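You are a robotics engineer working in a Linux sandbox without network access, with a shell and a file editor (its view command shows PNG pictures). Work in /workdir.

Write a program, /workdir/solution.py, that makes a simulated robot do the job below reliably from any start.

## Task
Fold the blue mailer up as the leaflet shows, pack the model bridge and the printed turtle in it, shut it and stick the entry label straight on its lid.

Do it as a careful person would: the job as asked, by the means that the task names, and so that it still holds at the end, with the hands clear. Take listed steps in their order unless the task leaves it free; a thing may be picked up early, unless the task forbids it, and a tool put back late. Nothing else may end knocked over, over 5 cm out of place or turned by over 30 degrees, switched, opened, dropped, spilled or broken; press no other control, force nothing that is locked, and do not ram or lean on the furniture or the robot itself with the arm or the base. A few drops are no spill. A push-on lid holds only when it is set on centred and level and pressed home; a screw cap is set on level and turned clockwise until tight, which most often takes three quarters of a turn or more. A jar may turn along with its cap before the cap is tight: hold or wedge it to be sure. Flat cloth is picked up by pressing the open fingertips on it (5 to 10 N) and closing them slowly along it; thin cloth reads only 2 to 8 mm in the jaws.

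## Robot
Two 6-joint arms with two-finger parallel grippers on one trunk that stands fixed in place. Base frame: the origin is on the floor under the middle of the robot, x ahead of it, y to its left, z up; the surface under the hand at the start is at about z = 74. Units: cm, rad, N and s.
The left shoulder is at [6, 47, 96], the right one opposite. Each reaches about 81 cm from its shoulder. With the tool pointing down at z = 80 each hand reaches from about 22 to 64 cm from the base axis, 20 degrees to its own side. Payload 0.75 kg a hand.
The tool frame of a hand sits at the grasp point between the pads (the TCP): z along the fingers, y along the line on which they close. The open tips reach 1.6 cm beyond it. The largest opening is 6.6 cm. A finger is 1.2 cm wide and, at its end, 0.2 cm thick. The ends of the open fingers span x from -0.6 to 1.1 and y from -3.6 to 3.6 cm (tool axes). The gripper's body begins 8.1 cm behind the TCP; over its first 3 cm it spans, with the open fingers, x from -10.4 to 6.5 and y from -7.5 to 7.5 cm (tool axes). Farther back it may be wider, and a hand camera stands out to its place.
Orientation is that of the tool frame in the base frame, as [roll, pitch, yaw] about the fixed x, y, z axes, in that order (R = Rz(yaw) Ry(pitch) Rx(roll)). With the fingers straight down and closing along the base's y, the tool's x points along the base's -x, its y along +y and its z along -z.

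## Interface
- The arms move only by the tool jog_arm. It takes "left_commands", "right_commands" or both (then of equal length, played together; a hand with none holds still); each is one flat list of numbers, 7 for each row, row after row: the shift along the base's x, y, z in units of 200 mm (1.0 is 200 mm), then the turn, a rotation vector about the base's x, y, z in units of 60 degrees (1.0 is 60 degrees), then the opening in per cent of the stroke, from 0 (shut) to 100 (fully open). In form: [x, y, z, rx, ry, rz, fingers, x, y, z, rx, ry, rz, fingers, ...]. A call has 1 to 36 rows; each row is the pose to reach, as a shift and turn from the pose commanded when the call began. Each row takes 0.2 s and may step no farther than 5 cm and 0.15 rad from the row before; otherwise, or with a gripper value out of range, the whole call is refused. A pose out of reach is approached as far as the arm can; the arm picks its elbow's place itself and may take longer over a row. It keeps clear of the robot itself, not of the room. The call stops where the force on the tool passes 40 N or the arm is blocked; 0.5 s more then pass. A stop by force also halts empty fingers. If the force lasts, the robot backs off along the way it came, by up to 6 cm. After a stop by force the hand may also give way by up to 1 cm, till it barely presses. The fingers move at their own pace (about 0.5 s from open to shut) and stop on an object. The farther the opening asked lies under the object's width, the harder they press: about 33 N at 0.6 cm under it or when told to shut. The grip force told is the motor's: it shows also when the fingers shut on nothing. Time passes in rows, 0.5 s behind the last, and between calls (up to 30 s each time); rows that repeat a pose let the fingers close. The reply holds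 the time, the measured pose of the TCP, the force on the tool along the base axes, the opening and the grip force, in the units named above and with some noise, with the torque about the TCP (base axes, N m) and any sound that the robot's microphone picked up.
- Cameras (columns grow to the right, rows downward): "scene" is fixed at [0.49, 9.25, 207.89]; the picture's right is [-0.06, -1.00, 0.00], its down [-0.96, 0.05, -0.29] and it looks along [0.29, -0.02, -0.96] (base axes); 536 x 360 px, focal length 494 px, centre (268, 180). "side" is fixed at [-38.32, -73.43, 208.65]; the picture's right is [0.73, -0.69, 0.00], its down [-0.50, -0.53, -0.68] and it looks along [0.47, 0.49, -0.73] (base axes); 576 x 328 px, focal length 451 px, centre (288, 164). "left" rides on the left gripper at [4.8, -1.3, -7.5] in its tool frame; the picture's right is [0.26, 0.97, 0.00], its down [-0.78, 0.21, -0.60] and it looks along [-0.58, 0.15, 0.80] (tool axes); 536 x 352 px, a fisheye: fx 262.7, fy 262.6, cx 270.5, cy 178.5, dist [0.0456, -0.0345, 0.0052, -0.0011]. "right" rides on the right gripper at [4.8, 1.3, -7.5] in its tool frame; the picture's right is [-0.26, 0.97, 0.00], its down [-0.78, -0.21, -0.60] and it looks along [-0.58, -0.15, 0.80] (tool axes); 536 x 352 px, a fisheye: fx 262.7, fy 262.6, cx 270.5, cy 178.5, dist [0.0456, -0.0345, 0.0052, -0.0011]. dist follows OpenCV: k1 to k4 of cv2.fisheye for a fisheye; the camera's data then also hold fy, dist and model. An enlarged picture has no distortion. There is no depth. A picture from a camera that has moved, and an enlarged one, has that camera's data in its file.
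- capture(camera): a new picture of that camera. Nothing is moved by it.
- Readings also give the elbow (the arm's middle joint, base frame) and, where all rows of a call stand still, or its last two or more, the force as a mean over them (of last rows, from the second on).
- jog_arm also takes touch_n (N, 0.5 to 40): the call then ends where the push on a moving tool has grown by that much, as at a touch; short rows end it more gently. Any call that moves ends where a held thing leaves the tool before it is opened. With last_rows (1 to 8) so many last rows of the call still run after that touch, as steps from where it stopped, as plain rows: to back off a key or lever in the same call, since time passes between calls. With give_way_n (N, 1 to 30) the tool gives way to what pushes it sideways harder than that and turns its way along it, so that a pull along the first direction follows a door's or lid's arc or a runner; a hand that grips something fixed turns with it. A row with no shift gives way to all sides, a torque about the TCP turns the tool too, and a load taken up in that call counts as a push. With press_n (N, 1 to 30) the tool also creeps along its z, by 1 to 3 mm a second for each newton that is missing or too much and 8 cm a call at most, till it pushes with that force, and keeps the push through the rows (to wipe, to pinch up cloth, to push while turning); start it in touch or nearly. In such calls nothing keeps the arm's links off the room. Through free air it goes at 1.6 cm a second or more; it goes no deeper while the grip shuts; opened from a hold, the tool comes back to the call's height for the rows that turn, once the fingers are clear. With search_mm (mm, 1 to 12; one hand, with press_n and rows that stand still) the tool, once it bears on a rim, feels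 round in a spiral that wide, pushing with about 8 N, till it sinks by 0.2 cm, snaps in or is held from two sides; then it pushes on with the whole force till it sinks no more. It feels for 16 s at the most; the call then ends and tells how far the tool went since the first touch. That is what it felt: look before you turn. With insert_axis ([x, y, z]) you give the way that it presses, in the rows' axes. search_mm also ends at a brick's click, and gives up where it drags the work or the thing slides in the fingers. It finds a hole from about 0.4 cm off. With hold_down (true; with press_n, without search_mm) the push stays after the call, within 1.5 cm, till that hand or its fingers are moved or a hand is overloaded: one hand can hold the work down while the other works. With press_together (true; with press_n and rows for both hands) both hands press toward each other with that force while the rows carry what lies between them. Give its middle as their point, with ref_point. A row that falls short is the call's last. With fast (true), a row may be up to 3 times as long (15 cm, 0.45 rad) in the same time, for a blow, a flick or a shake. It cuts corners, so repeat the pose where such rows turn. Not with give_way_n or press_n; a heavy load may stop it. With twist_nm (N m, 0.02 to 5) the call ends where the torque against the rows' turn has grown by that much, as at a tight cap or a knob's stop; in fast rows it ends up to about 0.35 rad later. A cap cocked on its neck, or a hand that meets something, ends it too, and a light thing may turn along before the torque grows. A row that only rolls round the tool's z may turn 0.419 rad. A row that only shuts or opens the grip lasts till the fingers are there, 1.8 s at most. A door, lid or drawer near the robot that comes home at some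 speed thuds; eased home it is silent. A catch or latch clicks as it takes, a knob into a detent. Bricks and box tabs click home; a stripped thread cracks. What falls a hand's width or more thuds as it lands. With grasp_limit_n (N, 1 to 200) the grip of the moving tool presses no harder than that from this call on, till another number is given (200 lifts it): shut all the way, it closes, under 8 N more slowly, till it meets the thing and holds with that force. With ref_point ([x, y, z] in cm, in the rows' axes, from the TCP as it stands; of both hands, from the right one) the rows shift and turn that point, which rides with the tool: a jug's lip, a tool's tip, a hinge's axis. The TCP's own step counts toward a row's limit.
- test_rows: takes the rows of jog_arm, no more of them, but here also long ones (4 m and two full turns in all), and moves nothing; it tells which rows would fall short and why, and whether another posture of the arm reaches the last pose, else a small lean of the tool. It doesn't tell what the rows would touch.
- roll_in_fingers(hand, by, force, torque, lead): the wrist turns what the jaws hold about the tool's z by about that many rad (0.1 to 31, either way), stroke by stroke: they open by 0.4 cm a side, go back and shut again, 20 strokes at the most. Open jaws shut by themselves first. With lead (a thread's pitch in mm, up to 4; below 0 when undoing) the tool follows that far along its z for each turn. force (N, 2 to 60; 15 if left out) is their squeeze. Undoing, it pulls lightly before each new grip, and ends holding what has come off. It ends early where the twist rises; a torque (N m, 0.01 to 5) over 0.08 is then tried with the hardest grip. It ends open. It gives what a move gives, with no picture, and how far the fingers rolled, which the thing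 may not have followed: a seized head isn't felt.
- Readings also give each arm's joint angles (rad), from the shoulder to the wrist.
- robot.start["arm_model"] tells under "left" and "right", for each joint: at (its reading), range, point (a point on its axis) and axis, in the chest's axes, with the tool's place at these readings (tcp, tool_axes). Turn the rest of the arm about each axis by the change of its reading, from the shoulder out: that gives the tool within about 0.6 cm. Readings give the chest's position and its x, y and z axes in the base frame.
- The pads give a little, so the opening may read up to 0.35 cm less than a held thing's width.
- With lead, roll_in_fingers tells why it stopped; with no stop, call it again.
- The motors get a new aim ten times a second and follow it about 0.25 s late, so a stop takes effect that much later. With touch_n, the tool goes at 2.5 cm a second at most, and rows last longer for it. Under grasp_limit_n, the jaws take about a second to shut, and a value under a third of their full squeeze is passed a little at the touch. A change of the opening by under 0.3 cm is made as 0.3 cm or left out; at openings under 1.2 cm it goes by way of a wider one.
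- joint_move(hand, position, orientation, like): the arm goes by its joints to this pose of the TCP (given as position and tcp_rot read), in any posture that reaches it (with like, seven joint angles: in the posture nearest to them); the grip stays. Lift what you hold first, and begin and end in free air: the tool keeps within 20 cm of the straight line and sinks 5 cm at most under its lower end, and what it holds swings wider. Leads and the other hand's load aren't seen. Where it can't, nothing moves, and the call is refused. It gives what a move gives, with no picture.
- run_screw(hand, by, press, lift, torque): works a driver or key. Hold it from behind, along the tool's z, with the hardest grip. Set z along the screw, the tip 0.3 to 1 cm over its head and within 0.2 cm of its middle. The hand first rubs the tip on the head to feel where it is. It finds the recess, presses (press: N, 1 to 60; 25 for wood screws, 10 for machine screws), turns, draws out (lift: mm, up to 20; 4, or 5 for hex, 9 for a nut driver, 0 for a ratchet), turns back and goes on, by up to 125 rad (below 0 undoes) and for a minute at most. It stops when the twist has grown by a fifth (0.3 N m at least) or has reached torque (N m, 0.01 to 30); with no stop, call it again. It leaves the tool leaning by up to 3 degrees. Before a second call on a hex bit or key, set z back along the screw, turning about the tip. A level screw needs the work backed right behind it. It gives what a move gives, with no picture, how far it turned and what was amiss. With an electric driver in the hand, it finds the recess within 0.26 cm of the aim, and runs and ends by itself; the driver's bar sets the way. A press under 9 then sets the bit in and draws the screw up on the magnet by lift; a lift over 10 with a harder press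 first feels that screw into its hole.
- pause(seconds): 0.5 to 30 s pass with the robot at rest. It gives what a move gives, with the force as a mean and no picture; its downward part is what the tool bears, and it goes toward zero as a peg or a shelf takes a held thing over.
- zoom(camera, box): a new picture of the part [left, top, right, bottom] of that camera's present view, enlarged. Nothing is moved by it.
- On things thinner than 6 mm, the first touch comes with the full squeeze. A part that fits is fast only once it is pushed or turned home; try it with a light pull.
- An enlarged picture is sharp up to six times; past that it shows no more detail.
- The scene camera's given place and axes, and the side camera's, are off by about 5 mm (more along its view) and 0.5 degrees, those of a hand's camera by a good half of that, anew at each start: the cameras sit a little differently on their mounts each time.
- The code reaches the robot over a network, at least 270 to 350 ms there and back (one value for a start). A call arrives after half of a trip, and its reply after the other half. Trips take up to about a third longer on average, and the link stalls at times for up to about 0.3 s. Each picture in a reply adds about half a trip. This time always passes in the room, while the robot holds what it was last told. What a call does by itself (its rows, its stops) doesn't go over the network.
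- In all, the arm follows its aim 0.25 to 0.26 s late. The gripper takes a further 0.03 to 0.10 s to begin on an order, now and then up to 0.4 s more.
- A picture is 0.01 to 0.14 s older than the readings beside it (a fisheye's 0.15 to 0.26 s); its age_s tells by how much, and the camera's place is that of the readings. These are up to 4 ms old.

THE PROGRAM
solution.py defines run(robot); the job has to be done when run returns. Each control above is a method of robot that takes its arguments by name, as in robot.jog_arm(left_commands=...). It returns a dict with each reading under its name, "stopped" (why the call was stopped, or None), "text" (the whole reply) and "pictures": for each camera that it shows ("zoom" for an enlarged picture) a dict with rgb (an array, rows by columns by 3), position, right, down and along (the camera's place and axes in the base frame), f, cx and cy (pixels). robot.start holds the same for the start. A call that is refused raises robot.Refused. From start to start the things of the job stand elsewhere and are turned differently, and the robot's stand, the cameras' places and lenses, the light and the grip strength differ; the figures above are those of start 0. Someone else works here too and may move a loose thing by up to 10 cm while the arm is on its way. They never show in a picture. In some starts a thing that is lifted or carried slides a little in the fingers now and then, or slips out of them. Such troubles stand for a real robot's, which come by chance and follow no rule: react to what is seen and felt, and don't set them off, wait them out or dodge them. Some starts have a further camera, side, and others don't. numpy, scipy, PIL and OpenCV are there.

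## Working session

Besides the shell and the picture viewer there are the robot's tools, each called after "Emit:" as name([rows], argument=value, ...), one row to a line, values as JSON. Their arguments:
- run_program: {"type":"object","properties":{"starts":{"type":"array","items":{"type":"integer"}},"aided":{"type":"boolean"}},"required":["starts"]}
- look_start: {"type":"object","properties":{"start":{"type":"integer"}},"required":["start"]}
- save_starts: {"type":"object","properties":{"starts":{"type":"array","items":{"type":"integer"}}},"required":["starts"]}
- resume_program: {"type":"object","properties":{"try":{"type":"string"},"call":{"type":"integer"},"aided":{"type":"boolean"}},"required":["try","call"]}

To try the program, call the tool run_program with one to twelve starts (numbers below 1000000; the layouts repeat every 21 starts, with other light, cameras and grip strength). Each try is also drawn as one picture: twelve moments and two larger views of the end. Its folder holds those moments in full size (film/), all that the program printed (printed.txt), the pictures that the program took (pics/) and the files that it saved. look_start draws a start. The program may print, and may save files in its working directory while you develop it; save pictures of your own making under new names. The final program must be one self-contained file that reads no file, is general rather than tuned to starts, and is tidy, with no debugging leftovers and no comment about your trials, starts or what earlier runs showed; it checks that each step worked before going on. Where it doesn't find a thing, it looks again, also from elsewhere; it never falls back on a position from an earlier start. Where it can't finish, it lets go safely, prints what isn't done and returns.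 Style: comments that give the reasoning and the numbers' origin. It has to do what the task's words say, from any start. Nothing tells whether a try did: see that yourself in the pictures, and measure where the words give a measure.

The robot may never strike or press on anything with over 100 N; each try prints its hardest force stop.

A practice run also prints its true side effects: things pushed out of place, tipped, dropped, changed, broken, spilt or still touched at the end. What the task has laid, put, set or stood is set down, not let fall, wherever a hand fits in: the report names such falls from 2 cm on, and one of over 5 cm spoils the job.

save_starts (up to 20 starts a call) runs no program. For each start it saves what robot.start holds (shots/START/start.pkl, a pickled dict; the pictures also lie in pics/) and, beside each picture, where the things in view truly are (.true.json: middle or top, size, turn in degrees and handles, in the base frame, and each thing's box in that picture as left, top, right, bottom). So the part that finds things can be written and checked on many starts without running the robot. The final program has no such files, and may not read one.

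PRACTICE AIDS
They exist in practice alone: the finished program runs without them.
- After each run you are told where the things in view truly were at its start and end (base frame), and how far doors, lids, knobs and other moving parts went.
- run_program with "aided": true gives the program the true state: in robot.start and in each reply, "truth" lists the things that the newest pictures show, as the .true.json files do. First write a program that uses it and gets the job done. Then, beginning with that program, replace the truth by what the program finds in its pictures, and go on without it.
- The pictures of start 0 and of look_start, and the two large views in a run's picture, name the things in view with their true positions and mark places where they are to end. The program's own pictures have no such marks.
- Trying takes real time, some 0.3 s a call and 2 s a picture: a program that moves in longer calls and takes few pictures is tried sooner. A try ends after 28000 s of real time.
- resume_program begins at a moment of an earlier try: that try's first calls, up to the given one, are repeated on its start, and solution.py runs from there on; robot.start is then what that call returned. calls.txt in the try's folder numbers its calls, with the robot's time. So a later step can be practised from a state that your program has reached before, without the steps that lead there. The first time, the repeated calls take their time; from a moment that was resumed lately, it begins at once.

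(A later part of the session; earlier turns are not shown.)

```bash
cd /workdir && cat src/20_mailer* src/25_things* src/40_fold* src/45_label*
```

```text
# ---------------------------------------------------------------- the mailer
# Mailer frame: u to the right, v toward the lid, z up, origin under the middle of the
# floor. All sizes were measured on enlarged pictures of the flat blank.

CARD = 0.28                               # thickness; the creases lie at half of it
HALF_U, HALF_V, WALL = 8.83, 4.65, 5.7    # floor's half sizes, height of the walls
EAR_U, EAR_END = 8.49, 12.7
TOP_U, INNER_U, INNER_END = 14.53, 15.2, 20.7
LID_V, TUCK_V, TUCK_END = 10.35, 19.3, 24.45
WING_U, WING_END = 7.73, 12.5
FLOOR = block((-HALF_U, HALF_U), (-HALF_V, HALF_V), [0])
SHUT_BOX = Shape([np.vstack([FLOOR, FLOOR + (WALL + CARD) * UP])])


def both_halves(half):
    return half + [(-u, v) for u, v in half[::-1]]


def list_panels():
    """Name: parent, direction from the crease to the free end, crease's place, outline."""
    panels = {
        "floor": (None, 0, 0, both_halves([(HALF_U, -HALF_V), (HALF_U, HALF_V)])),
        "front wall": ("floor", -90, HALF_V, both_halves([(EAR_U, -LID_V), (EAR_U, -HALF_V)])),
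        "back wall": ("floor", 90, HALF_V, both_halves([(EAR_U, HALF_V), (EAR_U, LID_V)])),
        "lid": ("back wall", 90, LID_V, both_halves([(WING_U, LID_V), (WING_U, TUCK_V)])),
        "tuck flap": ("lid", 90, TUCK_V, both_halves([(7.25, TUCK_V), (7.25, 22.45), (6.98, 23.45),
                                                     (6.25, 24.18), (5.25, TUCK_END)]))}
    ear = [(EAR_U, 5.0), (EAR_END, 5.0), (EAR_END, 8.55), (10.3, 10.05), (EAR_U, 10.1)]
    for hand, s in SIDE.items():
        for name, parent, crease, outline in (
                ("front ear", "front wall", EAR_U, [(u, -v) for u, v in ear[::-1]]),
                ("back ear", "back wall", EAR_U, ear),
                ("outer wall", "floor", HALF_U, [(HALF_U, -4.75), (TOP_U, -4.75), (TOP_U, 4.75), (HALF_U, 4.75)]),
                ("wall top", hand + " outer wall", TOP_U,
                 [(TOP_U, -4.35), (INNER_U, -4.35), (INNER_U, 4.35), (TOP_U, 4.35)]),
                ("inner wall", hand + " wall top", INNER_U,
                 [(INNER_U, -4.33), (INNER_END, -4.05), (INNER_END, 4.05), (INNER_U, 4.33)]),
                ("lid wing", "lid", WING_U, [(WING_U, 10.6), (8.6, 10.8), (10, 11.6), (11.4, 12.9),
                                             (WING_END, 14.4), (WING_END, 17.0), (WING_U, 18.65)])):
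            panels[f"{hand} {name}"] = (parent, 90 - 90 * s, crease, [(s * u, v) for u, v in outline[::s]])
    return panels


def cut_faces(name):
    """Those narrow faces of a panel that are no creases, as rows of indices into its corners."""
    outline = np.array(PANELS[name][3])
    count = len(outline)
    creases = [np.isclose(outline @ (cosd(direction), sind(direction)), crease)
               for other, (parent, direction, crease, _) in PANELS.items() if parent and name in (other, parent)]
    return np.array([(i, j, j + count, i + count) for i, j in zip(range(count), np.roll(range(count), -1))
                     if not any(on[i] and on[j] for on in creases)], int).reshape(-1, 4)


PANELS = list_panels()
CUT_FACES = {name: cut_faces(name) for name in PANELS}


class Mailer:
    """Where the mailer lies and how far each crease is folded (degrees)."""

    def __init__(self, frame, folds=None):
        self.frame = frame
        self.folds = {**dict.fromkeys(PANELS, 0.0), **(folds or {})}

    def folded(self, folds):
        return Mailer(self.frame, {**self.folds, **folds})

    def panel(self, name):
        """Takes points of the flat blank to where this panel has them, in the mailer frame."""
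        parent, direction, crease, _ = PANELS[name]
        if parent is None:
            return Frame()
        R = rz(direction) @ ry(-self.folds[name]) @ rz(-direction)
        pivot = rz(direction) @ (crease, 0, CARD / 2)
        return self.panel(parent) @ Frame(pivot - R @ pivot, R)

    def corners(self, name, z=CARD / 2):
        """A panel's outline in the base frame."""
        return (self.frame @ self.panel(name))([(u, v, z) for u, v in PANELS[name][3]])

    def slabs(self):
        """Each panel's corners in the base frame: those of its outer face, then those of its inner face."""
        return {name: (self.frame @ self.panel(name))([(u, v, z) for z in (0, CARD) for u, v in PANELS[name][3]])
                for name in PANELS}

    @property
    def showing(self):
        """The panels that are not shut in."""
        return [name for name in PANELS
                if not ("ear" in name and self.folds[name.split()[0] + " wall top"] > 80)
                and not (PANELS[name][0] == "lid" and self.folds["lid"] > 80 and self.folds[name] > 80)]

    def shape(self):
        return Shape(list(self.slabs.values()))



# ---------------------------------------------------------------- the toys and the label

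def rectangle(x, y):
    return np.array([(-x, -y), (x, -y), (x, y), (-x, y)])


def oval(x, y, half_x, half_y):
    return np.array([(x + half_x * cosd(a), y + half_y * sind(a)) for a in range(0, 360, 30)])


# A toy's main colour and by how much that leads, the height at which its outline is widest,
# that outline, its width, its bulk, and its place in the box (mailer frame).
Toy = collections.namedtuple("Toy", "name colour purity level outlines width bulk place")
BRIDGE = Toy("bridge", 0, 0.24, 0.9, [rectangle(4.0, 1.3)], 2.6, block((-4, 0, 4), (-1.3, 1.3), (0, 1.8)),
             Frame((-2.7, 0.1, CARD), rz(180)))
TURTLE = Toy("turtle", 1, 0.08, 0.6,
             [oval(0, 0, 2.2, 1.85), oval(2.6, 0, 0.75, 0.5)]
             + [oval(x, y, 0.5, 0.45) for x in (-1.35, 1.35) for y in (-1.7, 1.7)],
             4.2, block((-2.2, 3.3), (-2.1, 2.1), (0, 1.7)), Frame((3.9, 0.1, CARD), rz(-90)))
TOYS = (TURTLE, BRIDGE)

LABEL_HALF = (3.0, 3.5)
LABEL_Z = TABLE_Z + 7.5                   # on top of its feeder
FEEDER = block((-6, 6), (-1.1, 10.7), (-15, 0))       # in the label's frame

# ---------------------------------------------------------------- folding
# A fold is a list of moves in the mailer frame for a working and a holding hand. All
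# poses are written for the right hand at the right end, and mirrored for the left hand.
# A crease keeps 0.57 of its fold beyond the first 10 degrees, and 0.65 if it is held
# there for a while. So what has to stand by itself is folded to about 150 degrees.

DWELL = 45                                # rows (9 s) in which a crease takes all the set it will


class Move:
    """Poses for the working hand, the holding hand or both, with options for Rig.move."""

    def __init__(self, work=(), hold=(), **options):
        self.work, self.hold = ([p] if isinstance(p, Pose) else list(p) for p in (work, hold))
        self.options = options

    def within(self, frame):
        """The same move of the right hand and its helper, made in a frame that the mailer's places."""
        return Move([pose.placed(frame) for pose in self.work],
                    [pose.mirrored().placed(frame).mirrored() for pose in self.hold], **self.options)

    def paths(self, worker):
        return {hand: [pose.of(hand) for pose in poses]
                for hand, poses in ((worker, self.work), (OTHER[worker], self.hold)) if poses}


def outside(folds, panel, u, v):
    """A point of a panel's outer face and the face's normal, with the creases at `folds`."""
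    place = Mailer(Frame(), folds).panel(panel)
    return place((u, v, 0)), -place.R[:, 2]


def against(point, normal, R, depth, force):
    """Shut fingers that bear on a face with their flank, `depth` behind their ends."""
    half_sizes = np.array([0.6 + 0.4 * depth, 0.2 + 0.44 * depth])
    middle = point + normal * (half_sizes @ np.abs(normal @ R[:, :2]))
    return Pose(middle + depth * R[:, 2], R, force=-force * normal)


def lift_edge(crease, end, v, hold):
    """Crease a flap that lies flat, so that its edge stays about 2 cm off the table.

    No finger gets under the card. So one pushes the edge toward the crease, three times
    as hard as the crease resists, and takes it up by friction. A fresh crease resists
    most at 13 degrees, and a third less once it has given.
    """
    def edge(angle, out=0.0, push=0.0):
        turn, moment = ry(-angle), np.interp(angle, [0, 16, 26], [0, 22, 12]) * bool(push)
        return Pose(turn @ U * (end - crease + out) + (crease, v, 0.1), axes(-90, 5, -9), 3.5, U,
                    turn @ (-push, 0, moment / (end - crease)))

    return [Move(edge(0, 0.9).raised(2.2)),
            Move([edge(0, 0.9), edge(0).pushing((-2, 0, -3))], step=0.5),
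            Move([edge(0).pushing((-10, 0, -4))] + [edge(a, 0, min(10 + a / 2, 18)) for a in range(4, 43, 4)],
                 hold.pushing(hold.force - 10 * U), step=0.55, rest=DWELL // 3),
            Move([edge(30, -0.2, 8), edge(22), edge(20, 2.3)], hold),
            Move(edge(20, 2.3).shifted((4, 0.5, 0)), step=2)]      # from here its camera sees the flap's slope


def lift_wing():
    hold = Pose((4, 15.7, 0.6), axes(0, 30), 2, force=-25 * UP)
    first, *rest = lift_edge(WING_U, WING_END, 15.7, hold)
    return [Move(first.work, hold.raised(2)), Move(hold=[hold.raised(0), hold], step=0.5), *rest,
            Move(hold=hold.raised(2))]


def raise_back_wall(start=20):
    """Grip the lid by its wing and swing the back wall over, with the lid leaning back.

    The lid has to be bent back to pass the holding hand, and that also keeps it out of the
    way later. First the whole blank is tipped up about the front wall, which creases that.
    `start` is how far the wing stands off the table.
    """
    def grip(back=0, lid=0, tip=0, wing=None, u=8.9, gap=0.0, push=0.0):
        wing = np.interp(tip + back + lid, [0, 40, 90], [45, 30, 5]) if wing is None else wing
        place = (Frame((0, -HALF_V, 0), rx(tip)) @ Frame((0, HALF_V, 0))
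                 @ Mailer(Frame(), {"back wall": back, "lid": lid, "right lid wing": wing}).panel("right lid wing"))
        return Pose(place((u, 15.2 + 0.21 * (u - 8.9), CARD / 2)), place.R @ axes(-90, -12, -90), gap,
                    force=rx(back) @ (0, -3 * bool(push), push))

    def under(wing, u):
        return Pose(grip(wing=wing, u=u).p - 0.15 * UP, grip(wing=48).R, 3.0, U)

    front = Pose((0, -6.4, 0.5), axes(70, 10), 3)
    floor = Pose((0, -2.6, 0.5), axes(0, 0, 12))
    low = max(start - 22, 4)
    tipping = [Move(under(low, 14.2).raised(2.5), front.raised(2)),
               Move([under(low, 14.2), under(low + 2, 11.0), under(max(low, 28), 10.6), under(46, 10.6), under(46, 8.9)],
                    [front, front.pushing(-27 * UP)], step=0.7),
               Move(grip(), step=0.4, rest=3, grasp_limit_n=200),
               Move([grip(tip=a) for a in range(5, 51, 5)], step=1.5),
               Move([grip(tip=a) for a in range(45, 19, -5)], step=2)]
    swinging = [Move([grip(20, tip=10), grip(25)], [front.shifted((0, -1.5, 4)), floor.raised(4)], swing=True),
                Move(hold=[floor, floor.pushing(-28 * UP)], step=0.7),
                Move([grip(a, push=3) for a in range(40, 81, 10)] + [grip(80, -a, push=12) for a in range(15, 91, 15)]),
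                Move([grip(a, lid, push=f) for a, lid, f in ((85, -70, 9), (95, -55, 9), (110, -55, 9), (125, -65, 10),
                                                             (140, -80, 14), (152, -92, 22), (165, -102, 24))], rest=DWELL),
                Move([grip(140, -80), grip(120, -68), grip(106, -60), grip(106, -60, wing=20)]),
                Move(grip(106, -60, wing=20, gap=6)),
                Move(grip(106, -60, wing=20, u=15, gap=6)),
                Move(hold=floor.raised(3))]
    # With its lid lifted the blank needs less room behind, and is drawn away from the robot's platform.
    return tipping + [move.within(Frame(1.5 * V)) for move in swinging]


def raise_front_wall():
    """Get a finger under the creased front wall and push it over as far as its ears let it.

    Both hands work at the holder's end, since it finds no room between the two walls.
    """
    def push(angle, force=0.0, reach=4.5):
        point, normal = outside({"front wall": angle}, "front wall", -6.7, -HALF_V - reach)
        R = axes(0, np.interp(angle, [20, 90], [25, 36]), np.interp(angle, [40, 90], [22, 14]))
        return Pose(point, R, 2.6, -V, -force * normal)

    hold = Pose((10, 2.2, 0.5), ry(36) @ axes(-50))
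    return [Move(push(3, reach=6.5).raised(4), hold.raised(3)),
            Move(push(3, reach=6.5), [hold, hold.pushing(-28 * UP)], step=0.8),
            Move([push(8, reach=4.7)] + [push(a, min(a / 4, 4 + a / 20)) for a in range(20, 141, 10)], step=0.8, rest=DWELL),
            Move([push(a) for a in range(125, 70, -15)] + [push(70).raised(4)]),
            Move(hold=hold.backed(4), step=2)]


FRONT_GRIP = Pose((2.5, -HALF_V, 3.4), axes(0, 42), force=-22 * UP)


def grip_front_wall():
    """The best hold on the box: it also keeps the front wall upright."""
    above = FRONT_GRIP.opened(4).shifted(-0.5 * V)
    return [Move(hold=above.raised(5)),
            Move(hold=[above, FRONT_GRIP.opened(0)], rest=3, grasp_limit_n=200),
            Move(hold=FRONT_GRIP)]


def release_front_wall():
    return [Move(hold=[FRONT_GRIP.opened(4), FRONT_GRIP.opened(4).raised(5)], step=1.5)]


def pinch_over(crease, inward, reach, last, rest):
    """Push a flap round an upright crease until it nearly lies on its panel.

    From 40 degrees on, the other finger stays behind that panel and backs it.
    """
    def push(angle, force=0.0):
        along, normal = cosd(angle) * U + sind(angle) * inward, sind(angle) * U - cosd(angle) * inward
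        R = axes(0, np.interp(angle, [0, 120], [34, 28]))
        point = reach * along + CARD / 2 * normal + U * np.clip(2 * sind(angle), 0, 1) + R[:, 2]
        point -= 0.65 * np.clip(3 * cosd(angle), 0, 1) * inward
        return Pose(crease + point, R, (0.65 + point @ inward) * (angle > 40), inward,
                    -force * normal * [1, angle < 90, 1])

    start = push(-20).shifted(0.6 * U)
    return [Move(start.shifted(3.5 * U)),
            Move([start] + [push(a, 4) for a in (*range(0, 121, 20), 135, 148, last)], step=0.8, rest=rest),
            Move([push(a) for a in (140, 115, 90, 70)] + [push(70).shifted((2, 0, 6))], step=1.5)]


def fold_front_ear():
    return pinch_over((EAR_U, -HALF_V, 3.1), V, 3.1, 160, DWELL // 5)


def fold_back_ear():
    """Push the back ear round. Its wall's fold has bent it back by 40 degrees, under the lid's wing.

    The wall must not be pushed back, or the ear's corner will be in the side wall's way. So the
    hand leans by more than the 24 degrees of the fingers' flanks, and only their ends touch, low down.
    """
    def push(angle, force=0.0):
        point, normal = outside({"back wall": 90, "right back ear": angle}, "right back ear", EAR_U + 3.3, 5.9)
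        return against(point, normal, axes(np.interp(angle, [90, 140], [0, -42]), np.interp(angle, [0, 100], [44, 31])), 0.4, force)

    behind = Pose((10.6, 10, 1.2), push(0).R)
    return [Move(behind.shifted(4.5 * U)),
            Move([behind] + [push(a, 4) for a in (*range(0, 121, 20), 135, 155)], step=0.8, rest=DWELL // 2),
            Move([push(a) for a in (140, 115, 90, 70)] + [push(70).shifted((4, 1, 3))], step=1.5)]


def lift_side():
    return lift_edge(TOP_U, INNER_END, -2.6, FRONT_GRIP)


def side_point(outer, roll, u):
    """On the inner wall; its own crease gives way first, the wall top's only round the ears."""
    top = np.interp(roll, [0, 110, 180], [0, 15, 90])
    folds = {"right outer wall": outer, "right wall top": top, "right inner wall": roll - top}
    return outside(folds, "right inner wall", u, np.interp(roll, [40, 120], [0, 0.7]))


def raise_side():
    """Get a finger under the creased side flap and stand the outer wall up."""
    def push(outer, roll, force=0.0, u=19.1):
        point, normal = side_point(outer, roll, u)
        return Pose(point, axes(-90, 5, -np.interp(outer + roll, [30, 60, 130], [30, 26, 15])), 3.5, U, -force * normal)

    return [Move(push(0, 4, u=22.5).raised(3)),
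            Move([push(0, 4, u=22.5), push(0, 4, u=22), push(0, 6, u=19.4), push(0, 12, u=19.2)]),
            Move([push(0, 30, 3)] + [push(a, 38, 3) for a in range(10, 91, 10)]),
            Move([push(a, 30) for a in (75, 60, 45, 35)] + [push(35, 30).raised(6)], step=1.5)]


SIDE_GRIP = Pose((8.5, 1.7, 3.0), axes(-90, -3))


def roll_side(risen=45, rolled=0):
    """Roll the inner wall over the ears with one finger, while the other backs the outer wall.

    Its tab has to be forced over the floor for the last 20 degrees, so the squeeze is made low down.
    `risen` and `rolled` are how far the outer wall and the rest of the flap stand folded.
    """
    def push(outer, roll, force=0.0):
        point, normal = side_point(outer, roll, np.interp(roll, [105, 150], [18.8, 20.4]))
        back = np.interp(roll, [30, 60, 90, 150], [12, 10.5, 9.6, 9.1]) if outer == 90 else point[0] + 5
        R = axes(-90, 5, -np.interp(outer + roll, [90, 150, 200, 245], [25, 12, 10, 0]))
        return Pose(point + normal * np.interp(outer + roll, [90, 140], [0.4, 0.1]), R, back - point[0], -U,
                    -force * normal * [roll < 90, 0, 1])

    first = np.clip(rolled, 30, 110)
    if rolled < 80:
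        start = push(risen - 15, first - 5)
        above, rising = start.raised(7), [start] + [push(a, first, 3) for a in np.linspace(risen, 90, 4)]
    else:                                             # it has sprung open; then only the outer finger can stand it up
        hinge = Frame((HALF_U, 0, CARD / 2))
        rising = [push(90, first).placed(hinge @ Frame(R=ry(a)) @ hinge.inv()) for a in np.linspace(90 - risen, -3, 5)]
        start = rising[0].shifted(1.5 * U)
        above, rising = start.raised(5), [start] + rising
    squeeze = Pose((8.5, 0.7, 0.8), axes(-90, 5))
    return [Move(above),
            Move(rising),
            Move([push(90, a, 5) for a in range(45, 166, 15) if a > first], step=0.5),
            Move([squeeze.opened(1), squeeze], step=0.3, rest=5, grasp_limit_n=200),
            Move([squeeze.opened(1.6), SIDE_GRIP.opened(1.6), SIDE_GRIP], rest=4, grasp_limit_n=8)]


def right_back_wall():
    """Pull the back wall upright by its far ear: while it leans, the corner of its near ear props the rolled wall."""
    grip = Pose((EAR_U, 1.9, 2.4), axes(-90, 0, -6))
    upright = grip.shifted((0, -0.4, -0.9))
    return [Move(hold=grip.opened(4).raised(5.5), swing=True, step=2, rest=1, free=True),
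            Move(hold=[grip.opened(4), grip], rest=5, grasp_limit_n=10),
            Move(hold=upright.pushing(-4 * UP), step=0.3, rest=3),
            Move(hold=upright.opened(4), rest=2, grasp_limit_n=200),
            Move(hold=[upright.opened(4).raised(6.5), upright.opened(4).shifted((4, -2, 6.5))])]


def lock_side():
    """Press the ridge of the rolled wall while the other hand eases its grip, so that the tab drops into its slot.

    In the grip, the tab stands just beyond the slot; unloaded, it would spring back over it.
    A fingertip's corner would pierce the ridge, so the tips stand out by 1 cm and a finger's edge presses.
    """
    ridge = Pose((-10.3, -1.9, 6.3), rz(-45) @ ry(62) @ axes(-105))
    away = ridge.shifted((9, -3, 4))
    return [Move(hold=[away, ridge.raised(1)], swing=True, step=2, rest=2, free=True),
            Move(hold=[ridge.raised(0.3), ridge.pushing(-16 * UP), ridge.pushing(-34 * UP)], rest=2),
            Move(SIDE_GRIP.opened(1.5), rest=3),
            Move(hold=[ridge.pushing(-force * UP) for force in (28, 24, 20, 16, 12, 8, 34)], rest=2),
            Move(SIDE_GRIP, rest=3),
            Move(hold=ridge.raised(1), rest=2),
            Move(hold=away, step=2)]


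def release_side():
    return [Move(SIDE_GRIP.opened(4), rest=2, grasp_limit_n=200), Move(SIDE_GRIP.opened(4).shifted((0, -2, 6)))]


def press_ridge():
    """Press home a rolled wall whose tab has only begun to enter its slot, with the edges of both fingers."""
    ridge = against(np.array([8.2, -1, 6.1]), UP, axes(0, 67), 1.2, 32)
    return [Move(ridge.raised(2)), Move([ridge.raised(0.3), ridge], step=0.5, rest=4), Move(ridge.raised(3))]


def fold_wing(lid):
    """Push a wing round from the side, while the lid still leans back and is clear of the holding hand.

    The lid gives by some 20 degrees until the crease yields, and then comes to bear on the other finger.
    """
    crease = Frame((WING_U, HALF_V, WALL + CARD / 2), rx(lid))

    def push(angle, force=0.0):
        turn = rz(-angle)
        point = turn @ (3.7, CARD / 2, 4.2)
        return Pose(point, axes(0, 70), (0.65 - point[1]) * (angle > 50), -V,
                    turn @ V * -force * [1, angle < 90, 1]).placed(crease)

    return [Move(push(-24).shifted(3.5 * U)),
            Move([push(-24)] + [push(a, 4) for a in (*range(0, 121, 20), 135, 148, 156)], step=0.8, rest=DWELL),
            Move([push(a) for a in (140, 115, 90, 70)] + [push(70).shifted(3 * U)], step=1.5)]


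def crease_tuck(lid):
    """Turn the tuck flap over in the grip; pushed, its fresh crease would hold and the lid give way."""
    def grip(tuck, gap=0.0, u=3.5):
        place = Mailer(Frame(), {"back wall": 90, "lid": lid, "tuck flap": tuck}).panel("tuck flap")
        return Pose(place((u, 20.4, CARD / 2)), place.R @ rx(-90) @ axes(180, -68), gap)

    return [Move(grip(0, 5, 9.5)),
            Move([grip(0, 5), grip(0, 1.5), grip(0)], rest=3, grasp_limit_n=200),
            Move([grip(a) for a in range(15, 121, 15)]),
            Move([grip(90), grip(60), grip(55, 3), grip(55, 3).backed(7)])]


RIM_PRESS = Pose((8.35, 0, 6.3), ry(70) @ axes(-90), force=-19 * UP)


def hold_rim():
    """Press the middle of a side wall, just outside the wing's way; held at a corner, the box would turn."""
    return [Move(hold=RIM_PRESS.raised(1.2)), Move(hold=[RIM_PRESS.raised(0.3), RIM_PRESS], step=0.6)]


def shut_lid(start, u=-0.5, tilt=20):
    """Pinch the tuck flap under the lid, one finger on each, and lead it in behind the front wall.

    The flap only folds under the fingertip while the lid is being pushed shut and resists.
    It passes the wall at 106 degrees or more, but must not be folded much further,
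    for its spring is what keeps the lid shut.
    """
    def fetch(lid):
        ridge = outside({"back wall": 90, "lid": lid}, "lid", u, TUCK_V)[0]
        R = rx(np.interp(lid, [-10, 25], [0, -22])) @ axes(0, tilt)
        return Pose(ridge - rx(max(lid, 0)) @ UP * np.interp(lid, [-50, 10], [2.2, 1.4]), R, OPEN, V, -3 * V)

    def pinch(lid, tuck, lean, slack=0.0):
        folds = {"back wall": 90, "lid": lid, "tuck flap": tuck}
        on_flap = outside(folds, "tuck flap", u, TUCK_V + 4.2)[0]
        on_lid, normal = outside(folds, "lid", u, TUCK_V)
        gap = (on_lid - on_flap) @ normal / (rx(lean) @ V @ normal)
        return Pose(on_flap, rx(lean) @ axes(0, tilt), min(gap + slack, OPEN), -V, (0, np.interp(tuck, [60, 98, 120], [0, 4, 2]), -3))

    def press(v, z, lean=0, gap=4.8, force=0):
        return Pose((u, v, z), rx(lean) @ axes(0, tilt), gap, V, -force * UP)

    return [Move(fetch(start).shifted((8, 2, 5.5))),
            Move([fetch(start).shifted((0, 2, z)) for z in (5.5, 0)] + [fetch(a) for a in np.linspace(start, 30, 9)]),
            Move([pinch(30, 50, -22), pinch(37, 66, -15, 0.7), pinch(43, 82, -5, 0.7), pinch(47, 98, 5, 0.3)], step=0.5),
            Move([pinch(48, 120, 18)], step=0.4),
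            Move([pinch(56, 120, 25), pinch(64, 118, 30)], step=0.5),
            Move([press(0.4, 7.9, 11, 4.4, 8), press(0.2, 7.5, 0, 5.5, 8), press(-1.5, 6.3, force=8)], step=0.4),
            Move([press(-1.5, 7.6), press(-3.3, 7.6), press(-3.3, 6.1, force=10)], rest=DWELL // 3),
            Move(hold=[RIM_PRESS.raised(0.3), RIM_PRESS.raised(1).backed(3)]),
            Move(press(-3.3, 13))]


# ---------------------------------------------------------------- the label
# Label frame: x across it, y from its free (barcode) end into the feeder, origin in its middle.

LABEL_ON_LID = Frame((1.8, 0.2, 5.85))


def label_grip(side, pitch, gap=0.0, y=-2.3, z=0.0):
    """Jaws over and under the label's free end, from `side` degrees right of straight on."""
    return Pose((0, y, z), rx(-pitch) @ rz(side) @ rx(90) @ axes(0), gap)


def take_label(side, pitch):
    """The hand is pitched to keep it off the table and the robot's platform.

    So the lower finger scoops the label's end up, rather than push it toward the feeder.
    """
    grip = label_grip(side, pitch, z=0.6 * sind(pitch) ** 2)
    under = Pose((0, min(-2.5, 1.2 / np.tan(np.radians(pitch)) - 3.8), -1.3), grip.R, 2.7 / cosd(pitch), -UP)
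    return [Move(under.backed(4.5).shifted(-sind(pitch) * V)),
            Move([under.shifted(-sind(pitch) * V), under], rest=1),
            Move([Pose(grip.p, grip.R, 1.5, -UP), grip], step=0.3, rest=4, grasp_limit_n=200),
            Move(grip.shifted((0, -6 * cosd(pitch / 2), 2 + 3 * sind(pitch / 2))), step=0.4)]


def lay_label(side, slip=Frame()):
    """Set the far end down and hold it there, so that the near end comes off the finger under it.

    `slip` is how the label lies in the fingers, as against how it should.
    """
    # The lower finger is a wedge of 24 degrees, and has to clear the lid.
    pitch, last = np.interp(abs(side), [0, 20, 45], [26, 28, 38]), np.interp(abs(side), [45, 60], [5, 10])

    def held(slope):
        return label_grip(side, max(slope, pitch), 0, 3.5 - 5.8 * cosd(slope), 5.8 * sind(slope)).placed(slip.inv())

    def free(back):
        return Pose(held(last).p - back * V, held(last).R, 1.4, -UP)

    press = Pose((0, 2.5, 0.2), axes(-90, -4, -25))
    return [Move(held(30).raised(2), press.shifted((9, 1, 6))),
            Move([held(a) for a in (30, 20, 12, last)], step=0.3, rest=2),
            Move(hold=press.raised(3), swing=True, step=2),
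            Move(hold=[press, press.pushing(-10 * UP)], step=0.5),
            Move(free(0), rest=3),
            Move(free(3), step=0.4),
            Move(hold=press.raised(2))]


def rub_label():
    """Press the label down along its length, a fingertip on either half."""
    dabs = [Pose((0, y, 0.2), axes(-90, 0, -10), 3.2) for y in (1.2, -0.2, -1.6, -2.8, 2.8)]
    return [Move(dabs[0].raised(3)),
            Move([pose for dab in dabs for pose in (dab.raised(1), dab, dab.pushing(-9 * UP), dab.pushing(-9 * UP), dab.raised(1))]),
            Move(dabs[-1].raised(4))]
```

```bash
cd /workdir && cat src/50_place* src/55_bench*
```

```text
# ---------------------------------------------------------------- where to work
# No one place suits all folds: the arms' reach, the robot's platform, the feeder and the
# leaflet each rule out some. So the mailer is moved to where the next fold has room.

class Stage:
    """Moves that are made with the mailer in one place, and the room that they and the card need.

    `beside` are points in the base frame of which the shut box has to stay clear.
    """

    def __init__(self, worker, moves, folds=None, beside=None):
        self.beside = beside
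        poses = {hand: [pose for move in moves for pose in move.paths(worker).get(hand, [])] for hand in HANDS}
        self.tools = {hand: stacked([blend(a.tool, b.tool, share) for a, b in zip(own, own[1:] + own[-1:]) for share in (0, 0.5)])
                      for hand, own in poses.items() if own}
        bulk = {pose: pose.tool(hand_shape(hand, round(pose.gap)).points) for hand in HANDS for pose in poses[hand]}
        card = [] if folds is None else [Mailer(Frame(), folds).shape.points]
        self.points = lowest(np.vstack([*bulk.values(), *card]), 1.0)
        self.feet = np.vstack([FLOOR, *(pose.p for pose in bulk if pose.p[2] < 1)])
        # A pose's command lies about 1 mm a newton beyond it.
        lows = {pose: np.min(np.maximum((bulk[pose] + 0.1 * pose.force) @ V, (bulk[pose] + 0.1 * pose.force) @ UP - 21)) for pose in bulk}
        self.nearest = {hand: min(poses[hand], key=lows.get) for hand in self.tools}

    def ease(self, rig, frame):
        return min(rig[hand].ease(frame @ tools)[1].min() for hand, tools in self.tools.items())

    def margins(self, bench, frame):
        """What is to spare with the mailer at `frame`, the cheapest sums first."""
        yield bench.on_table(frame(self.feet)) - 0.5
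        yield self.ease(bench.rig, frame)
        yield bench.room.distance(frame(self.points)) - 0.4
        if self.beside is not None:
            yield SHUT_BOX.distance(frame.inv()(self.beside)) - 0.4
        for hand, pose in self.nearest.items():
            yield leeway(bench.rig[hand], pose.placed(frame))


def lowest(points, spacing):
    """The lowest point of each column: nothing overhangs, so the others need no check."""
    points = points[np.argsort(points[:, 2])]
    return points[np.unique(np.round(points[:, :2] / spacing), axis=0, return_index=True)[1]]


def nearest(points, others):
    """How near to the others, seen from above, those of `points` come that are low enough to touch a toy."""
    return np.linalg.norm(points[points[:, 2] < TABLE_Z + 4, None, :2] - others[:, :2], axis=2).min(initial=99)


def margin(bench, stages, frame, least=-np.inf):
    """What all the stages have to spare at `frame`; the sums stop once it is under `least`."""
    for spare in itertools.accumulate((m for stage in stages for m in stage.margins(bench, frame)), min):
        if spare < least:
            break
    return spare


def best_place(bench, stages, enough=2.2):
    """Where the stages have most room, up to `enough`, preferring places near by and square to the robot."""
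    def cost(place):
        return 0.02 * abs(place[2] + 90) + 0.02 * np.linalg.norm(place[:2] - bench.mailer.frame.p[:2])

    score, best = -np.inf, None
    places = block(range(24, 57, 2), range(-21, 34, 3), range(-130, -49, 10))
    for _ in range(3):                                # a coarse grid, then twice a finer one round its best
        for place in sorted(places, key=cost):
            if enough - cost(place) <= score:
                break
            worth = min(margin(bench, stages, on_table(*place), score + cost(place)), enough) - cost(place)
            if worth > score:
                score, best = worth, place
        places = best + block((-2, -1, 0, 1, 2), (-3, -1.5, 0, 1.5, 3), (-5, 0, 5))
    return on_table(*best)


def route(bench, goal, holder=None):
    """Frames, under 1 cm of travel apart, by which the mailer slides to `goal` clear of the room and in its holder's reach.

    The grid holds places of the flat blank's middle, about which it turns in the least room.
    """
    def place(frame):
        return np.r_[frame(middle)[:2], frame.yaw]

    def spare(R):
        limits = [bench.room.distance(spots + outline @ R.T), bench.on_table(spots + (0.6 * FLOOR - middle) @ R.T)]
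        if holder:
            grip = FRONT_GRIP.of(holder).shifted(-middle).placed(Frame(R=R)).tool
            limits.append(3 * bench.rig[holder].ease(Frame(spots[:, 0] + grip.p, grip.R))[1])
        return np.min(limits, axis=0)

    middle, low, size, counts = 3.3 * V, np.array([20, -36, 0]), np.array([2, 2, 7.5]), np.array([24, 40, 48])
    outline = lowest(Mailer(Frame(), bench.mailer.folds).shape.points, 2.0) - middle
    spots = block(*(low[i] + size[i] * np.arange(counts[i]) for i in (0, 1)), [TABLE_Z])[:, None]
    spares = np.stack([spare(rz(yaw)) for yaw in size[2] * np.arange(counts[2])], -1).reshape(counts)
    toll = np.interp(spares, [-5, 0, 1, 2, 4], [500, 40, 6, 1.5, 0])
    toll[0] = toll[:, 0] = 1e4                        # only the turn wraps round
    steps = block(*3 * [(-1, 0, 1)]).astype(int)
    lengths = np.linalg.norm(steps, axis=1)
    first, last = (np.round((place(frame) - low) / size).astype(int) for frame in (bench.mailer.frame, goal))
    ahead, before = np.full(counts, 1e6), None
    ahead[tuple(last % counts)] = 0
    while not np.array_equal(ahead, before):
        before = ahead
        ahead = np.minimum(ahead, toll + ndimage.grey_erosion(ahead, structure=-lengths.reshape(3, 3, 3), mode="wrap"))
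    cells = [first]
    while ahead[tuple(cells[-1] % counts)] > 0:
        cells.append(cells[-1] + steps[np.argmin(ahead[tuple(((cells[-1] + steps) % counts).T)] + 0.99 * lengths)])
    end = place(goal)
    end[2] = size[2] * cells[-1][2] + wrap(end[2] - size[2] * cells[-1][2])
    way = np.array([place(bench.mailer.frame), *(low + size * cell for cell in cells[1:-1]), end])
    for _ in range(3):
        way[1:-1] = (way[:-2] + 2 * way[1:-1] + way[2:]) / 4
    along = np.r_[0, np.cumsum(np.linalg.norm(np.diff(way, axis=0) * (1, 1, 0.3), axis=1))]
    way = np.column_stack([np.interp(np.linspace(0, along[-1], int(along[-1]) + 2), along, part) for part in way.T])
    return [on_table(*spot) @ Frame(-middle) for spot in way]


DRAG_PRESS = 19                           # N; 0.45 of that is the card's friction on the table
STROKE = 16                               # cm at most, for the fingers creep over the card by a tenth of their way


def stroke(bench, frames, spare=1.0, turns=(0,)):
    """Tracks for the fingertips of both hands, pressed on flat card, that slide it along the first of `frames`.

    The farther apart they press, the better the card follows a turn.
    """
    def track(hand, spot, R):
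        poses = []
        for frame, way in zip(frames[:STROKE], np.gradient([frame(spot) for frame in frames], axis=0)):
            pose = Pose(frame(spot), R, 1.0, force=DRAG_PRESS * (0.45 * unit(way + 1e-3 * UP) - UP))
            q, ease = bench.rig[hand].ease(pose.tool)
            if (ease < 0.5 or bench.on_table(pose.p[None]) < 2 or leeway(bench.rig[hand], pose) < 0.8
                    or clearance(bench.rig[hand], q, 1, bench.room) < spare + 0.2
                    or raised and raised.gap(hand_shape(hand, 1), frame.inv() @ pose.tool) < spare):
                break
            poses.append(pose)
        return poses

    def tracks(hand):
        leans = [axes(turn - 90 * SIDE[hand], tilt) for turn in turns for tilt in (20, -3)]
        found = (max((track(hand, spot, R) for R in leans), key=len) for spot in spots)
        return [poses for poses in found if len(poses) > 1]

    def spots_on(slab):
        (u, v, _), (width, depth, _) = slab.mean(0), np.ptp(slab, axis=0)
        across = (u - 5, u + 5) if width > 13 else [u] * int(width > 2)
        return block(across, (v - 2.5, v + 2.5) if depth > 8.5 else [v], [0.5])

    def worth(pair):
        return min(map(len, pair)) * (np.linalg.norm(pair[0][0].p - pair[1][0].p) - 8)

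    slabs = Mailer(Frame(), bench.mailer.folds).slabs.values()
    if "lid" in bench.locked:
        spots, raised = block((-5.5, 5.5), [0.5], [WALL + 0.4]), None
    else:
        spots = [spot for slab in slabs if slab[:, 2].max() <= 0.8 for spot in spots_on(slab)]
        raised = [slab for slab in slabs if slab[:, 2].max() > 0.8]
        raised = raised and Shape(raised)
    for pair in sorted(itertools.product(*map(tracks, HANDS)), key=worth, reverse=True):
        if all(hand_shape("left", 1).gap(hand_shape("right", 1), left.tool.inv() @ right.tool) > 2 for left, right in zip(*pair)):
            return dict(zip(HANDS, zip(*zip(*pair))))
    if spare == 1.0:                                  # a tight place: with less to spare, and more ways to turn the hands
        return stroke(bench, frames, 0.5, (0, -25, 25))
    raise Trouble("the hands find no hold by which to slide the blank")


# ---------------------------------------------------------------- the bench

# From where each hand looks at the blank to learn its own errors: fingertips, camera's azimuth, tilt, bank.
# They span the postures of the folds, and are high enough for errors of 3 cm.
LOOKS = [(11, 0, 17, 0, 0, 0), (10, 6, 12, 40, 5, 25), (17, 0, 12, 0, 25, 0), (16, -4, 12, -20, 30, 20),
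         (6, -2, 12, 0, -12, 15), (7, -8, 14, -50, 0, 0), (3, -9, 15, -90, 0, 0), (11, -8, 12, -90, 0, -32),
         (7, -6, 12, -115, -15, -20)]


class Bench:
    """What lies where on the table, and the ways in which the hands look, travel and shift things."""

    def __init__(self, robot):
        self.robot = robot
        self.rig = Rig(robot)
        self.cameras = {name: Camera(self.rig, name, robot.start["pictures"][name]) for name in ("scene", *HANDS)}
        self.room = Shape([PLATFORM])
        self.table = self.leaflet = self.label = self.mailer = None
        self.toys = {}                    # name: frame, of those that lie on the table
        self.locked = set()               # creases that cannot move any more
        self.holds = {}                   # hand: the mailer's frame when it took hold of it
        self.label_held = False           # by the right hand

    # ---- looking

    def view(self, name, middle=None, size=None):
        """A new picture: of `size` cm round a point, or else of all that the camera sees well."""
        camera = self.cameras[name]
        half = camera.size / 2 * (0.85 if name in HANDS else 1, 1)
        centre = camera.size / 2
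        if middle is not None:
            half = np.minimum(half, half / half[1] * size / 2 / camera.grain(middle))
            centre = np.clip(camera.pixels(middle), half, camera.size - half)
        box = [int(n) for n in (*centre - half, *centre + half)]
        return View(self.rig, name, self.robot.zoom(camera=name, box=box)["pictures"]["zoom"])

    def search(self, what, find, *first):
        """Find a thing: in the view given, in the scene with the hands out of the way, then from each free hand."""
        def views():
            yield from first
            self.park()
            yield self.view("scene")
            for hand, (x, y) in itertools.product(set(HANDS) - set(self.holds), ((36, 35), (45, 15))):
                self.travel({hand: Pose((x, -SIDE[hand] * y, TABLE_Z + 25), axes(-90 * SIDE[hand], -20), OPEN)})
                yield self.view(hand)

        for view in views():
            found = find(view)
            if found is not None:
                return found
        raise Trouble(f"the {what} is nowhere to be seen")

    def survey(self):
        """Find everything, and learn the arms' and cameras' errors from the flat blank."""
        self.park()
        view = self.view("scene")
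        table = self.search("table", find_table, view)
        self.table = ConvexHull(table)
        self.leaflet = self.search("leaflet", lambda view: find_leaflet(view, table), view)
        self.look_at_label(view)
        for _ in range(3):
            flat = Mailer(on_table(35, 0, 0))
            self.mailer = self.search("blank", lambda view: find_mailer(view, flat, range(-180, 180, 3)))
            middle = self.mailer.frame(5 * V)
            views = [self.view("scene", middle, 50)]
            above = Frame(np.clip(middle, (33, -8, 0), (40, 8, TABLE_Z)), rz(-90))
            for hand in HANDS:
                for look in LOOKS:
                    pose = Move(Pose(look[:3], axes(*look[3:]), OPEN)).paths(hand)[hand][0].placed(above)
                    if self.rig[hand].ease(pose.tool)[1] > 0.5:
                        self.travel({hand: pose}, exactly=False)
                        views.append(self.view(hand))
                self.park()
            blank, miss = calibrate(self.rig, views, self.mailer.frame)
            self.mailer = Mailer(blank)
            self.look()
            if miss < 1.0 and apart(blank, self.mailer.frame) < 0.3:
                self.look_at_label(self.view("scene", self.label.p, 30))
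                return
        raise Trouble("the cameras do not agree on where the blank lies")

    def look_at_label(self, view):
        self.label = self.search("label", find_label, view)
        self.room = Shape([PLATFORM, self.leaflet, self.label(FEEDER), self.label(block((-3, 3), (-3.5, 3.5), (-6, 0)))])

    def look(self, expected=None):
        """Bring the model of the mailer up to date; `expected` names the creases that were just worked on."""
        expected, before = expected or {}, self.mailer
        guess = before.folded(expected)
        doubts = {name: (int(min(angle, before.folds[name])) - 20, int(max(angle, before.folds[name])) + 25)
                  for name, angle in expected.items()}
        loose = [name for name in guess.showing if name in expected or abs(guess.folds[name]) > 4 and name not in self.locked]
        doubts = {name: doubts[name] for name in doubts if name in loose}
        for again in (False, True):
            corners = np.vstack(list(guess.slabs.values()))
            views = [self.view("scene", (corners.min(0) + corners.max(0)) / 2, np.ptp(corners, axis=0).max() + 6)]
            views += [self.view(hand) for hand in HANDS if np.linalg.norm(self.rig[hand].pose.p - guess.frame.p) < 35]
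            for view in views if "lid" in self.locked else ():
                view.hide((guess.frame @ LABEL_ON_LID)(block((-3.5, 3.5), (-3.8, 3.5), [0])))
            self.mailer = fit_mailer(views, guess, loose, doubts)
            if expected and agreement(views[0], self.mailer) < 0.94:      # the fold may have failed altogether
                self.mailer = max(self.mailer, fit_mailer(views, before, loose, doubts), key=lambda fit: agreement(views[0], fit))
            if again or agreement(views[0], self.mailer) > 0.75:
                return
            guess = self.search("mailer", lambda view: find_mailer(view, guess, range(-60, 61, 3)), self.view("scene"))

    def look_at_toys(self):
        view = self.view("scene")
        for toy in TOYS:
            place = find_toy(view, toy)
            if place and not self.in_box(place.p):
                self.toys[toy.name] = place

    def in_box(self, point):
        return np.all(np.abs(self.mailer.frame.inv()((*point[:2], TABLE_Z))[:2]) < (HALF_U - 1, HALF_V))

    def on_table(self, points):
        """How far inside the table's edge a set of points lies, or each of several sets."""
        return -(points[..., :2] @ self.table.equations[:, :2].T + self.table.equations[:, 2]).max(axis=(-2, -1))

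    # ---- moving the hands

    def shapes(self, but=None):
        """All that a hand has to keep clear of."""
        toys = [self.toys[toy.name](toy.bulk) for toy in TOYS if toy.name in self.toys and toy is not but]
        return [Shape(self.room.parts + toys)] + ([self.mailer.shape] if self.mailer else [])

    def travel(self, goals, exactly=True):
        """Take hands through free air to poses in the base frame."""
        for leg in Traffic(self.rig, self.shapes()).legs(goals, self.holds):
            if not self.rig.move(leg, step=2.5, swing=True, rest=1, free=True):
                raise Trouble("a hand was stopped on its way")
        for _ in range(3 * exactly):
            if not any(self.rig[hand].doubt > 0.25 and np.linalg.norm(self.rig[hand].pose.p - goal.p) > 0.4
                       for hand, goal in goals.items()):
                break
            self.rig.move(goals, rest=1, free=True)

    def park(self, hands=HANDS):
        goals = {hand: parked(hand).opened(self.rig[hand].gap) for hand in hands
                 if hand not in self.holds and np.linalg.norm(self.rig[hand].target.p - parked(hand).p) > 5}
        if goals:
            self.travel(goals, exactly=False)

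    def placed(self, worker, move, frame=None):
        """A move in the base frame. A hand that holds the mailer stays where it took hold."""
        return {hand: [pose.placed(self.holds.get(hand) or frame or self.mailer.frame) for pose in poses]
                for hand, poses in move.paths(worker).items()}

    def approach(self, worker, move):
        """Go to where a fold begins, and look once more from there. Returns whether the fold can go ahead."""
        frame, goals = self.mailer.frame, {hand: poses[0] for hand, poses in self.placed(worker, move).items()}
        self.travel(goals)
        self.look()
        return apart(frame, self.mailer.frame) < 1.0 and all(np.linalg.norm(self.rig[hand].pose.p - goal.p) < 1.5
                                                             for hand, goal in goals.items())

    def perform(self, worker, moves, frame=None):
        for move in moves:
            self.rig.move(self.placed(worker, move, frame), **move.options)

    def take_hold(self, hand):
        """Have this hand grip the front wall and press the mailer down by it."""
        if hand in self.holds:
            return
        grips = [Stage(worker, grip_front_wall(), self.mailer.folds) for worker in (OTHER[hand], hand)]
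        if margin(self, grips[:1], self.mailer.frame) < 0.2 < margin(self, grips[1:], self.mailer.frame):
            self.take_hold(OTHER[hand])               # it is out of this hand's reach and has to be handed over
            self.slide(OTHER[hand], best_place(self, grips))
        self.let_go()
        first, *rest = grip_front_wall()
        self.travel({OTHER[hand]: standing_by(OTHER[hand])}, exactly=False)
        if not any(self.approach(OTHER[hand], first) for _ in range(3)):
            raise Trouble("the mailer does not lie still")
        self.perform(OTHER[hand], rest)
        self.holds[hand] = self.mailer.frame
        self.mailer = self.mailer.folded({"front wall": 90})
        self.look()

    def let_go(self):
        for hand in list(self.holds):
            self.perform(OTHER[hand], release_front_wall())
            del self.holds[hand]

    def stand_back(self):
        """Get the hands clear after a step has been broken off; only the label stays in the fingers."""
        for hand, arm in self.rig.arms.items():
            if arm.laden:
                self.rig.move({hand: arm.target.raised(TABLE_Z + 0.5 - arm.target.p[2])}, touch_n=15)
                arm.laden = False
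                self.rig.move({hand: arm.pose.opened(arm.read_gap + 0.8)}, rest=2)
            if hand in self.holds or hand == "right" and self.label_held:
                continue
            if arm.gap < 1:                           # wide enough for a folded wall to lose its spring
                self.rig.move({hand: arm.pose.opened(min(arm.read_gap + 3.5, OPEN))}, rest=2, grasp_limit_n=200)
            if self.mailer and self.mailer.shape.distance(arm.pose.p[None]) < 4:
                self.draw_back(hand)
        self.park()                                   # before letting go, lest a finger take the mailer along
        self.let_go()
        self.park()

    def draw_back(self, hand):
        """Draw a hand back along its fingers, which frees them however the card lies round them."""
        traffic = Traffic(self.rig, [self.room])
        for pose in map(self.rig[hand].target.backed, (7, 5, 3)):
            with contextlib.suppress(OutOfReach):
                if traffic.is_free(traffic.start, {hand: [pose]}, least=0.5):
                    self.rig.move({hand: pose})
                    return

    # ---- moving things

    def bring(self, stage, later=(), holder=None):
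        """Have the mailer lie where a stage has room, and if it can be the `later` ones too."""
        stages = [stage] + ([Stage(OTHER[holder], grip_front_wall())] if holder else [])
        for least in (0.9, 0.4, 0.1, 0.1):
            stay = margin(self, stages, self.mailer.frame) > least
            goal = self.mailer.frame if stay else best_place(self, [*stages, *later])
            if later and not stay and margin(self, [*stages, *later], goal) < 1.5:
                goal = best_place(self, stages)
            stay = apart(goal, self.mailer.frame) < 0.4
            frames = [] if stay else route(self, goal, holder)
            outline = lowest(self.mailer.frame.inv()(self.mailer.shape.points), 2.0)
            self.clear_toys(np.vstack([goal(stage.points) for stage in stages] + [frame(outline) for frame in frames]))
            if holder:
                self.take_hold(holder)
            if stay:
                return
            if holder:
                self.slide(holder, goal)
            else:
                self.drag(goal)
        if margin(self, stages, self.mailer.frame) < -0.4:
            raise Trouble("there is no room on the table for the next fold")

    def drag(self, goal):
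        """Press the fingertips of both hands on the card and slide it to `goal`, stroke by stroke."""
        for _ in range(16):
            frame, frames = self.mailer.frame, route(self, goal)
            tracks = stroke(self, frames)
            self.travel({hand: track[0].raised(2) for hand, track in tracks.items()})
            self.look()
            if apart(frame, self.mailer.frame) > 1.0:
                continue
            self.rig.move({hand: [track[0].raised(0), track[0].pushing(-DRAG_PRESS * UP)] for hand, track in tracks.items()})
            through = self.rig.move(tracks, step=0.6, rest=2)
            self.rig.move({hand: self.rig[hand].pose.raised(3) for hand in HANDS})
            self.mailer = Mailer(frames[len(tracks["left"]) - 1] if through else frame, self.mailer.folds)
            self.look()
            if len(tracks["left"]) >= len(frames) - 1:
                return

    def slide(self, hand, goal):
        """Move the mailer by its front wall."""
        self.travel({OTHER[hand]: standing_by(OTHER[hand])}, exactly=False)
        hold = self.mailer.frame.inv() @ self.holds[hand]
        grip = FRONT_GRIP.raised(0.25).of(hand)       # only a press that begins with a way down overcomes the joints' friction
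        self.rig.move({hand: [grip.placed(frame @ hold) for frame in route(self, goal, hand)]}, step=1.5, rest=2)
        self.holds[hand] = goal @ hold
        self.perform(OTHER[hand], [Move(hold=FRONT_GRIP)])
        self.mailer = Mailer(goal, self.mailer.folds)
        self.look()

    def clear_toys(self, points):
        """Set a toy aside if the card or a hand is going to come near it."""
        self.look_at_toys()
        for toy in TOYS:
            if toy.name in self.toys and nearest(points, self.toys[toy.name](toy.bulk)) < 2.5:
                self.set_aside(toy, points)

    def set_aside(self, toy, points):
        """Take a toy to the far left, clear of `points` and where it is easy to pick up again."""
        self.let_go()
        self.park(["right"])
        others = np.vstack([self.mailer.shape.points] + [self.toys[name].p for name in self.toys if name != toy.name])
        spots = [spot for spot in block(range(30, 57, 2), range(20, 53, 2), [TABLE_Z])[:, None]
                 if self.on_table(spot) > 6 and self.room.distance(spot) > 10 and nearest(others, spot) > 9]
        if not spots:
            raise Trouble(f"there is no room to set the {toy.name} aside")
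        (x, y, _), = max(spots, key=lambda spot: min(nearest(points, spot), 8) + min(spot[0, 1], 46) - 0.2 * abs(spot[0, 0] - 46))
        self.carry(toy, lambda: [on_table(x, y, yaw) for yaw in (0, 180)], skews=(0, -20, 20, -35, 35))

    def grip_for(self, toy, places, skews=(0,)):
        """The left hand's best grip across a toy and the best of `places` to set it down at, if there are any.

        A skewed grip reaches more, but leaves the toy turned in the fingers.
        """
        def spare(pose):
            poses = [pose.raised(height) for height in (0, 4, 8)]
            angles, ease = arm.ease(stacked([pose.tool for pose in poses]))
            if ease.min() < 0:
                return -9
            return min(1.5, ease.min(), *(leeway(arm, pose) - 0.4 for pose in poses),
                       *(clearance(arm, q, pose.gap, shape) + 0.8 for q in angles for shape in shapes))

        arm, shapes, choices = self.rig["left"], self.shapes(but=toy), []
        for turn, skew, tilt, bank in itertools.product((0, 180), skews, (0, -12, 12, -24, 24, 36), (0, -10, 10)):
            grip = Pose((0, 0, 0.45), axes(turn + skew, tilt, bank), toy.width + 2.2)
            taking = spare(grip.placed(self.toys[toy.name]))
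            for place in places if taking > 0 else ():
                least = min(taking, spare(grip.opened(toy.width).placed(place)))
                choices += [(least - 0.025 * abs(tilt) - 0.07 * abs(bank) - 0.02 * abs(skew), grip, place)] * int(least > 0)
        return max(choices, key=lambda choice: choice[0])[1:] if choices else None

    def carry(self, toy, places, skews=(0,)):
        """Take a toy from the table and set it down at one of the frames that `places` gives."""
        hand, arm = "left", self.rig["left"]
        for _ in range(4):
            self.toys[toy.name] = self.search(toy.name, lambda view: find_toy(view, toy), self.view("scene"))
            choices = places()
            grip, place = self.grip_for(toy, choices, skews) or (None, None)
            if not grip:
                raise Trouble(f"the hand cannot get at the {toy.name}")
            self.travel({hand: grip.placed(self.toys[toy.name]).raised(3)})
            lying = find_toy(self.view(hand), toy) or find_toy(self.view("scene"), toy)
            if not lying or np.linalg.norm(lying.p - self.toys[toy.name].p) > 1.5:
                self.park([hand])
                continue
            take = grip.placed(Frame(lying.p, rz(wrap(lying.yaw - self.toys[toy.name].yaw, 180)) @ self.toys[toy.name].R))
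            self.rig.move({hand: [take.raised(2), take]}, rest=1)
            self.rig.move({hand: take.opened(0)}, rest=4, grasp_limit_n=20)
            arm.laden = True
            del self.toys[toy.name]
            try:
                if not self.rig.move({hand: take.opened(0).raised(2)}) or arm.read_gap < toy.width - 1.5:
                    raise Trouble(f"the {toy.name} is not in the fingers")
                height = 7.5 if self.in_box(place.p) else 2.5
                self.travel({hand: grip.placed(place).opened(0).raised(height)})
                put = grip.placed(places()[choices.index(place)]).opened(0)
                self.rig.move({hand: [put.raised(height), put]}, rest=2)
            except Trouble as trouble:
                if arm.read_gap > 1:
                    raise
                print(f"Once more: {trouble}.")
                arm.laden = False
                self.park([hand])
                continue
            arm.laden = False
            self.rig.move({hand: put.opened(arm.read_gap + 0.8)}, rest=2)
            self.rig.move({hand: put.opened(arm.gap).raised(height + 0.5)}, grasp_limit_n=200)
            if not self.in_box(place.p):
                self.toys[toy.name] = place
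            return
        raise Trouble(f"the {toy.name} could not be carried")
```

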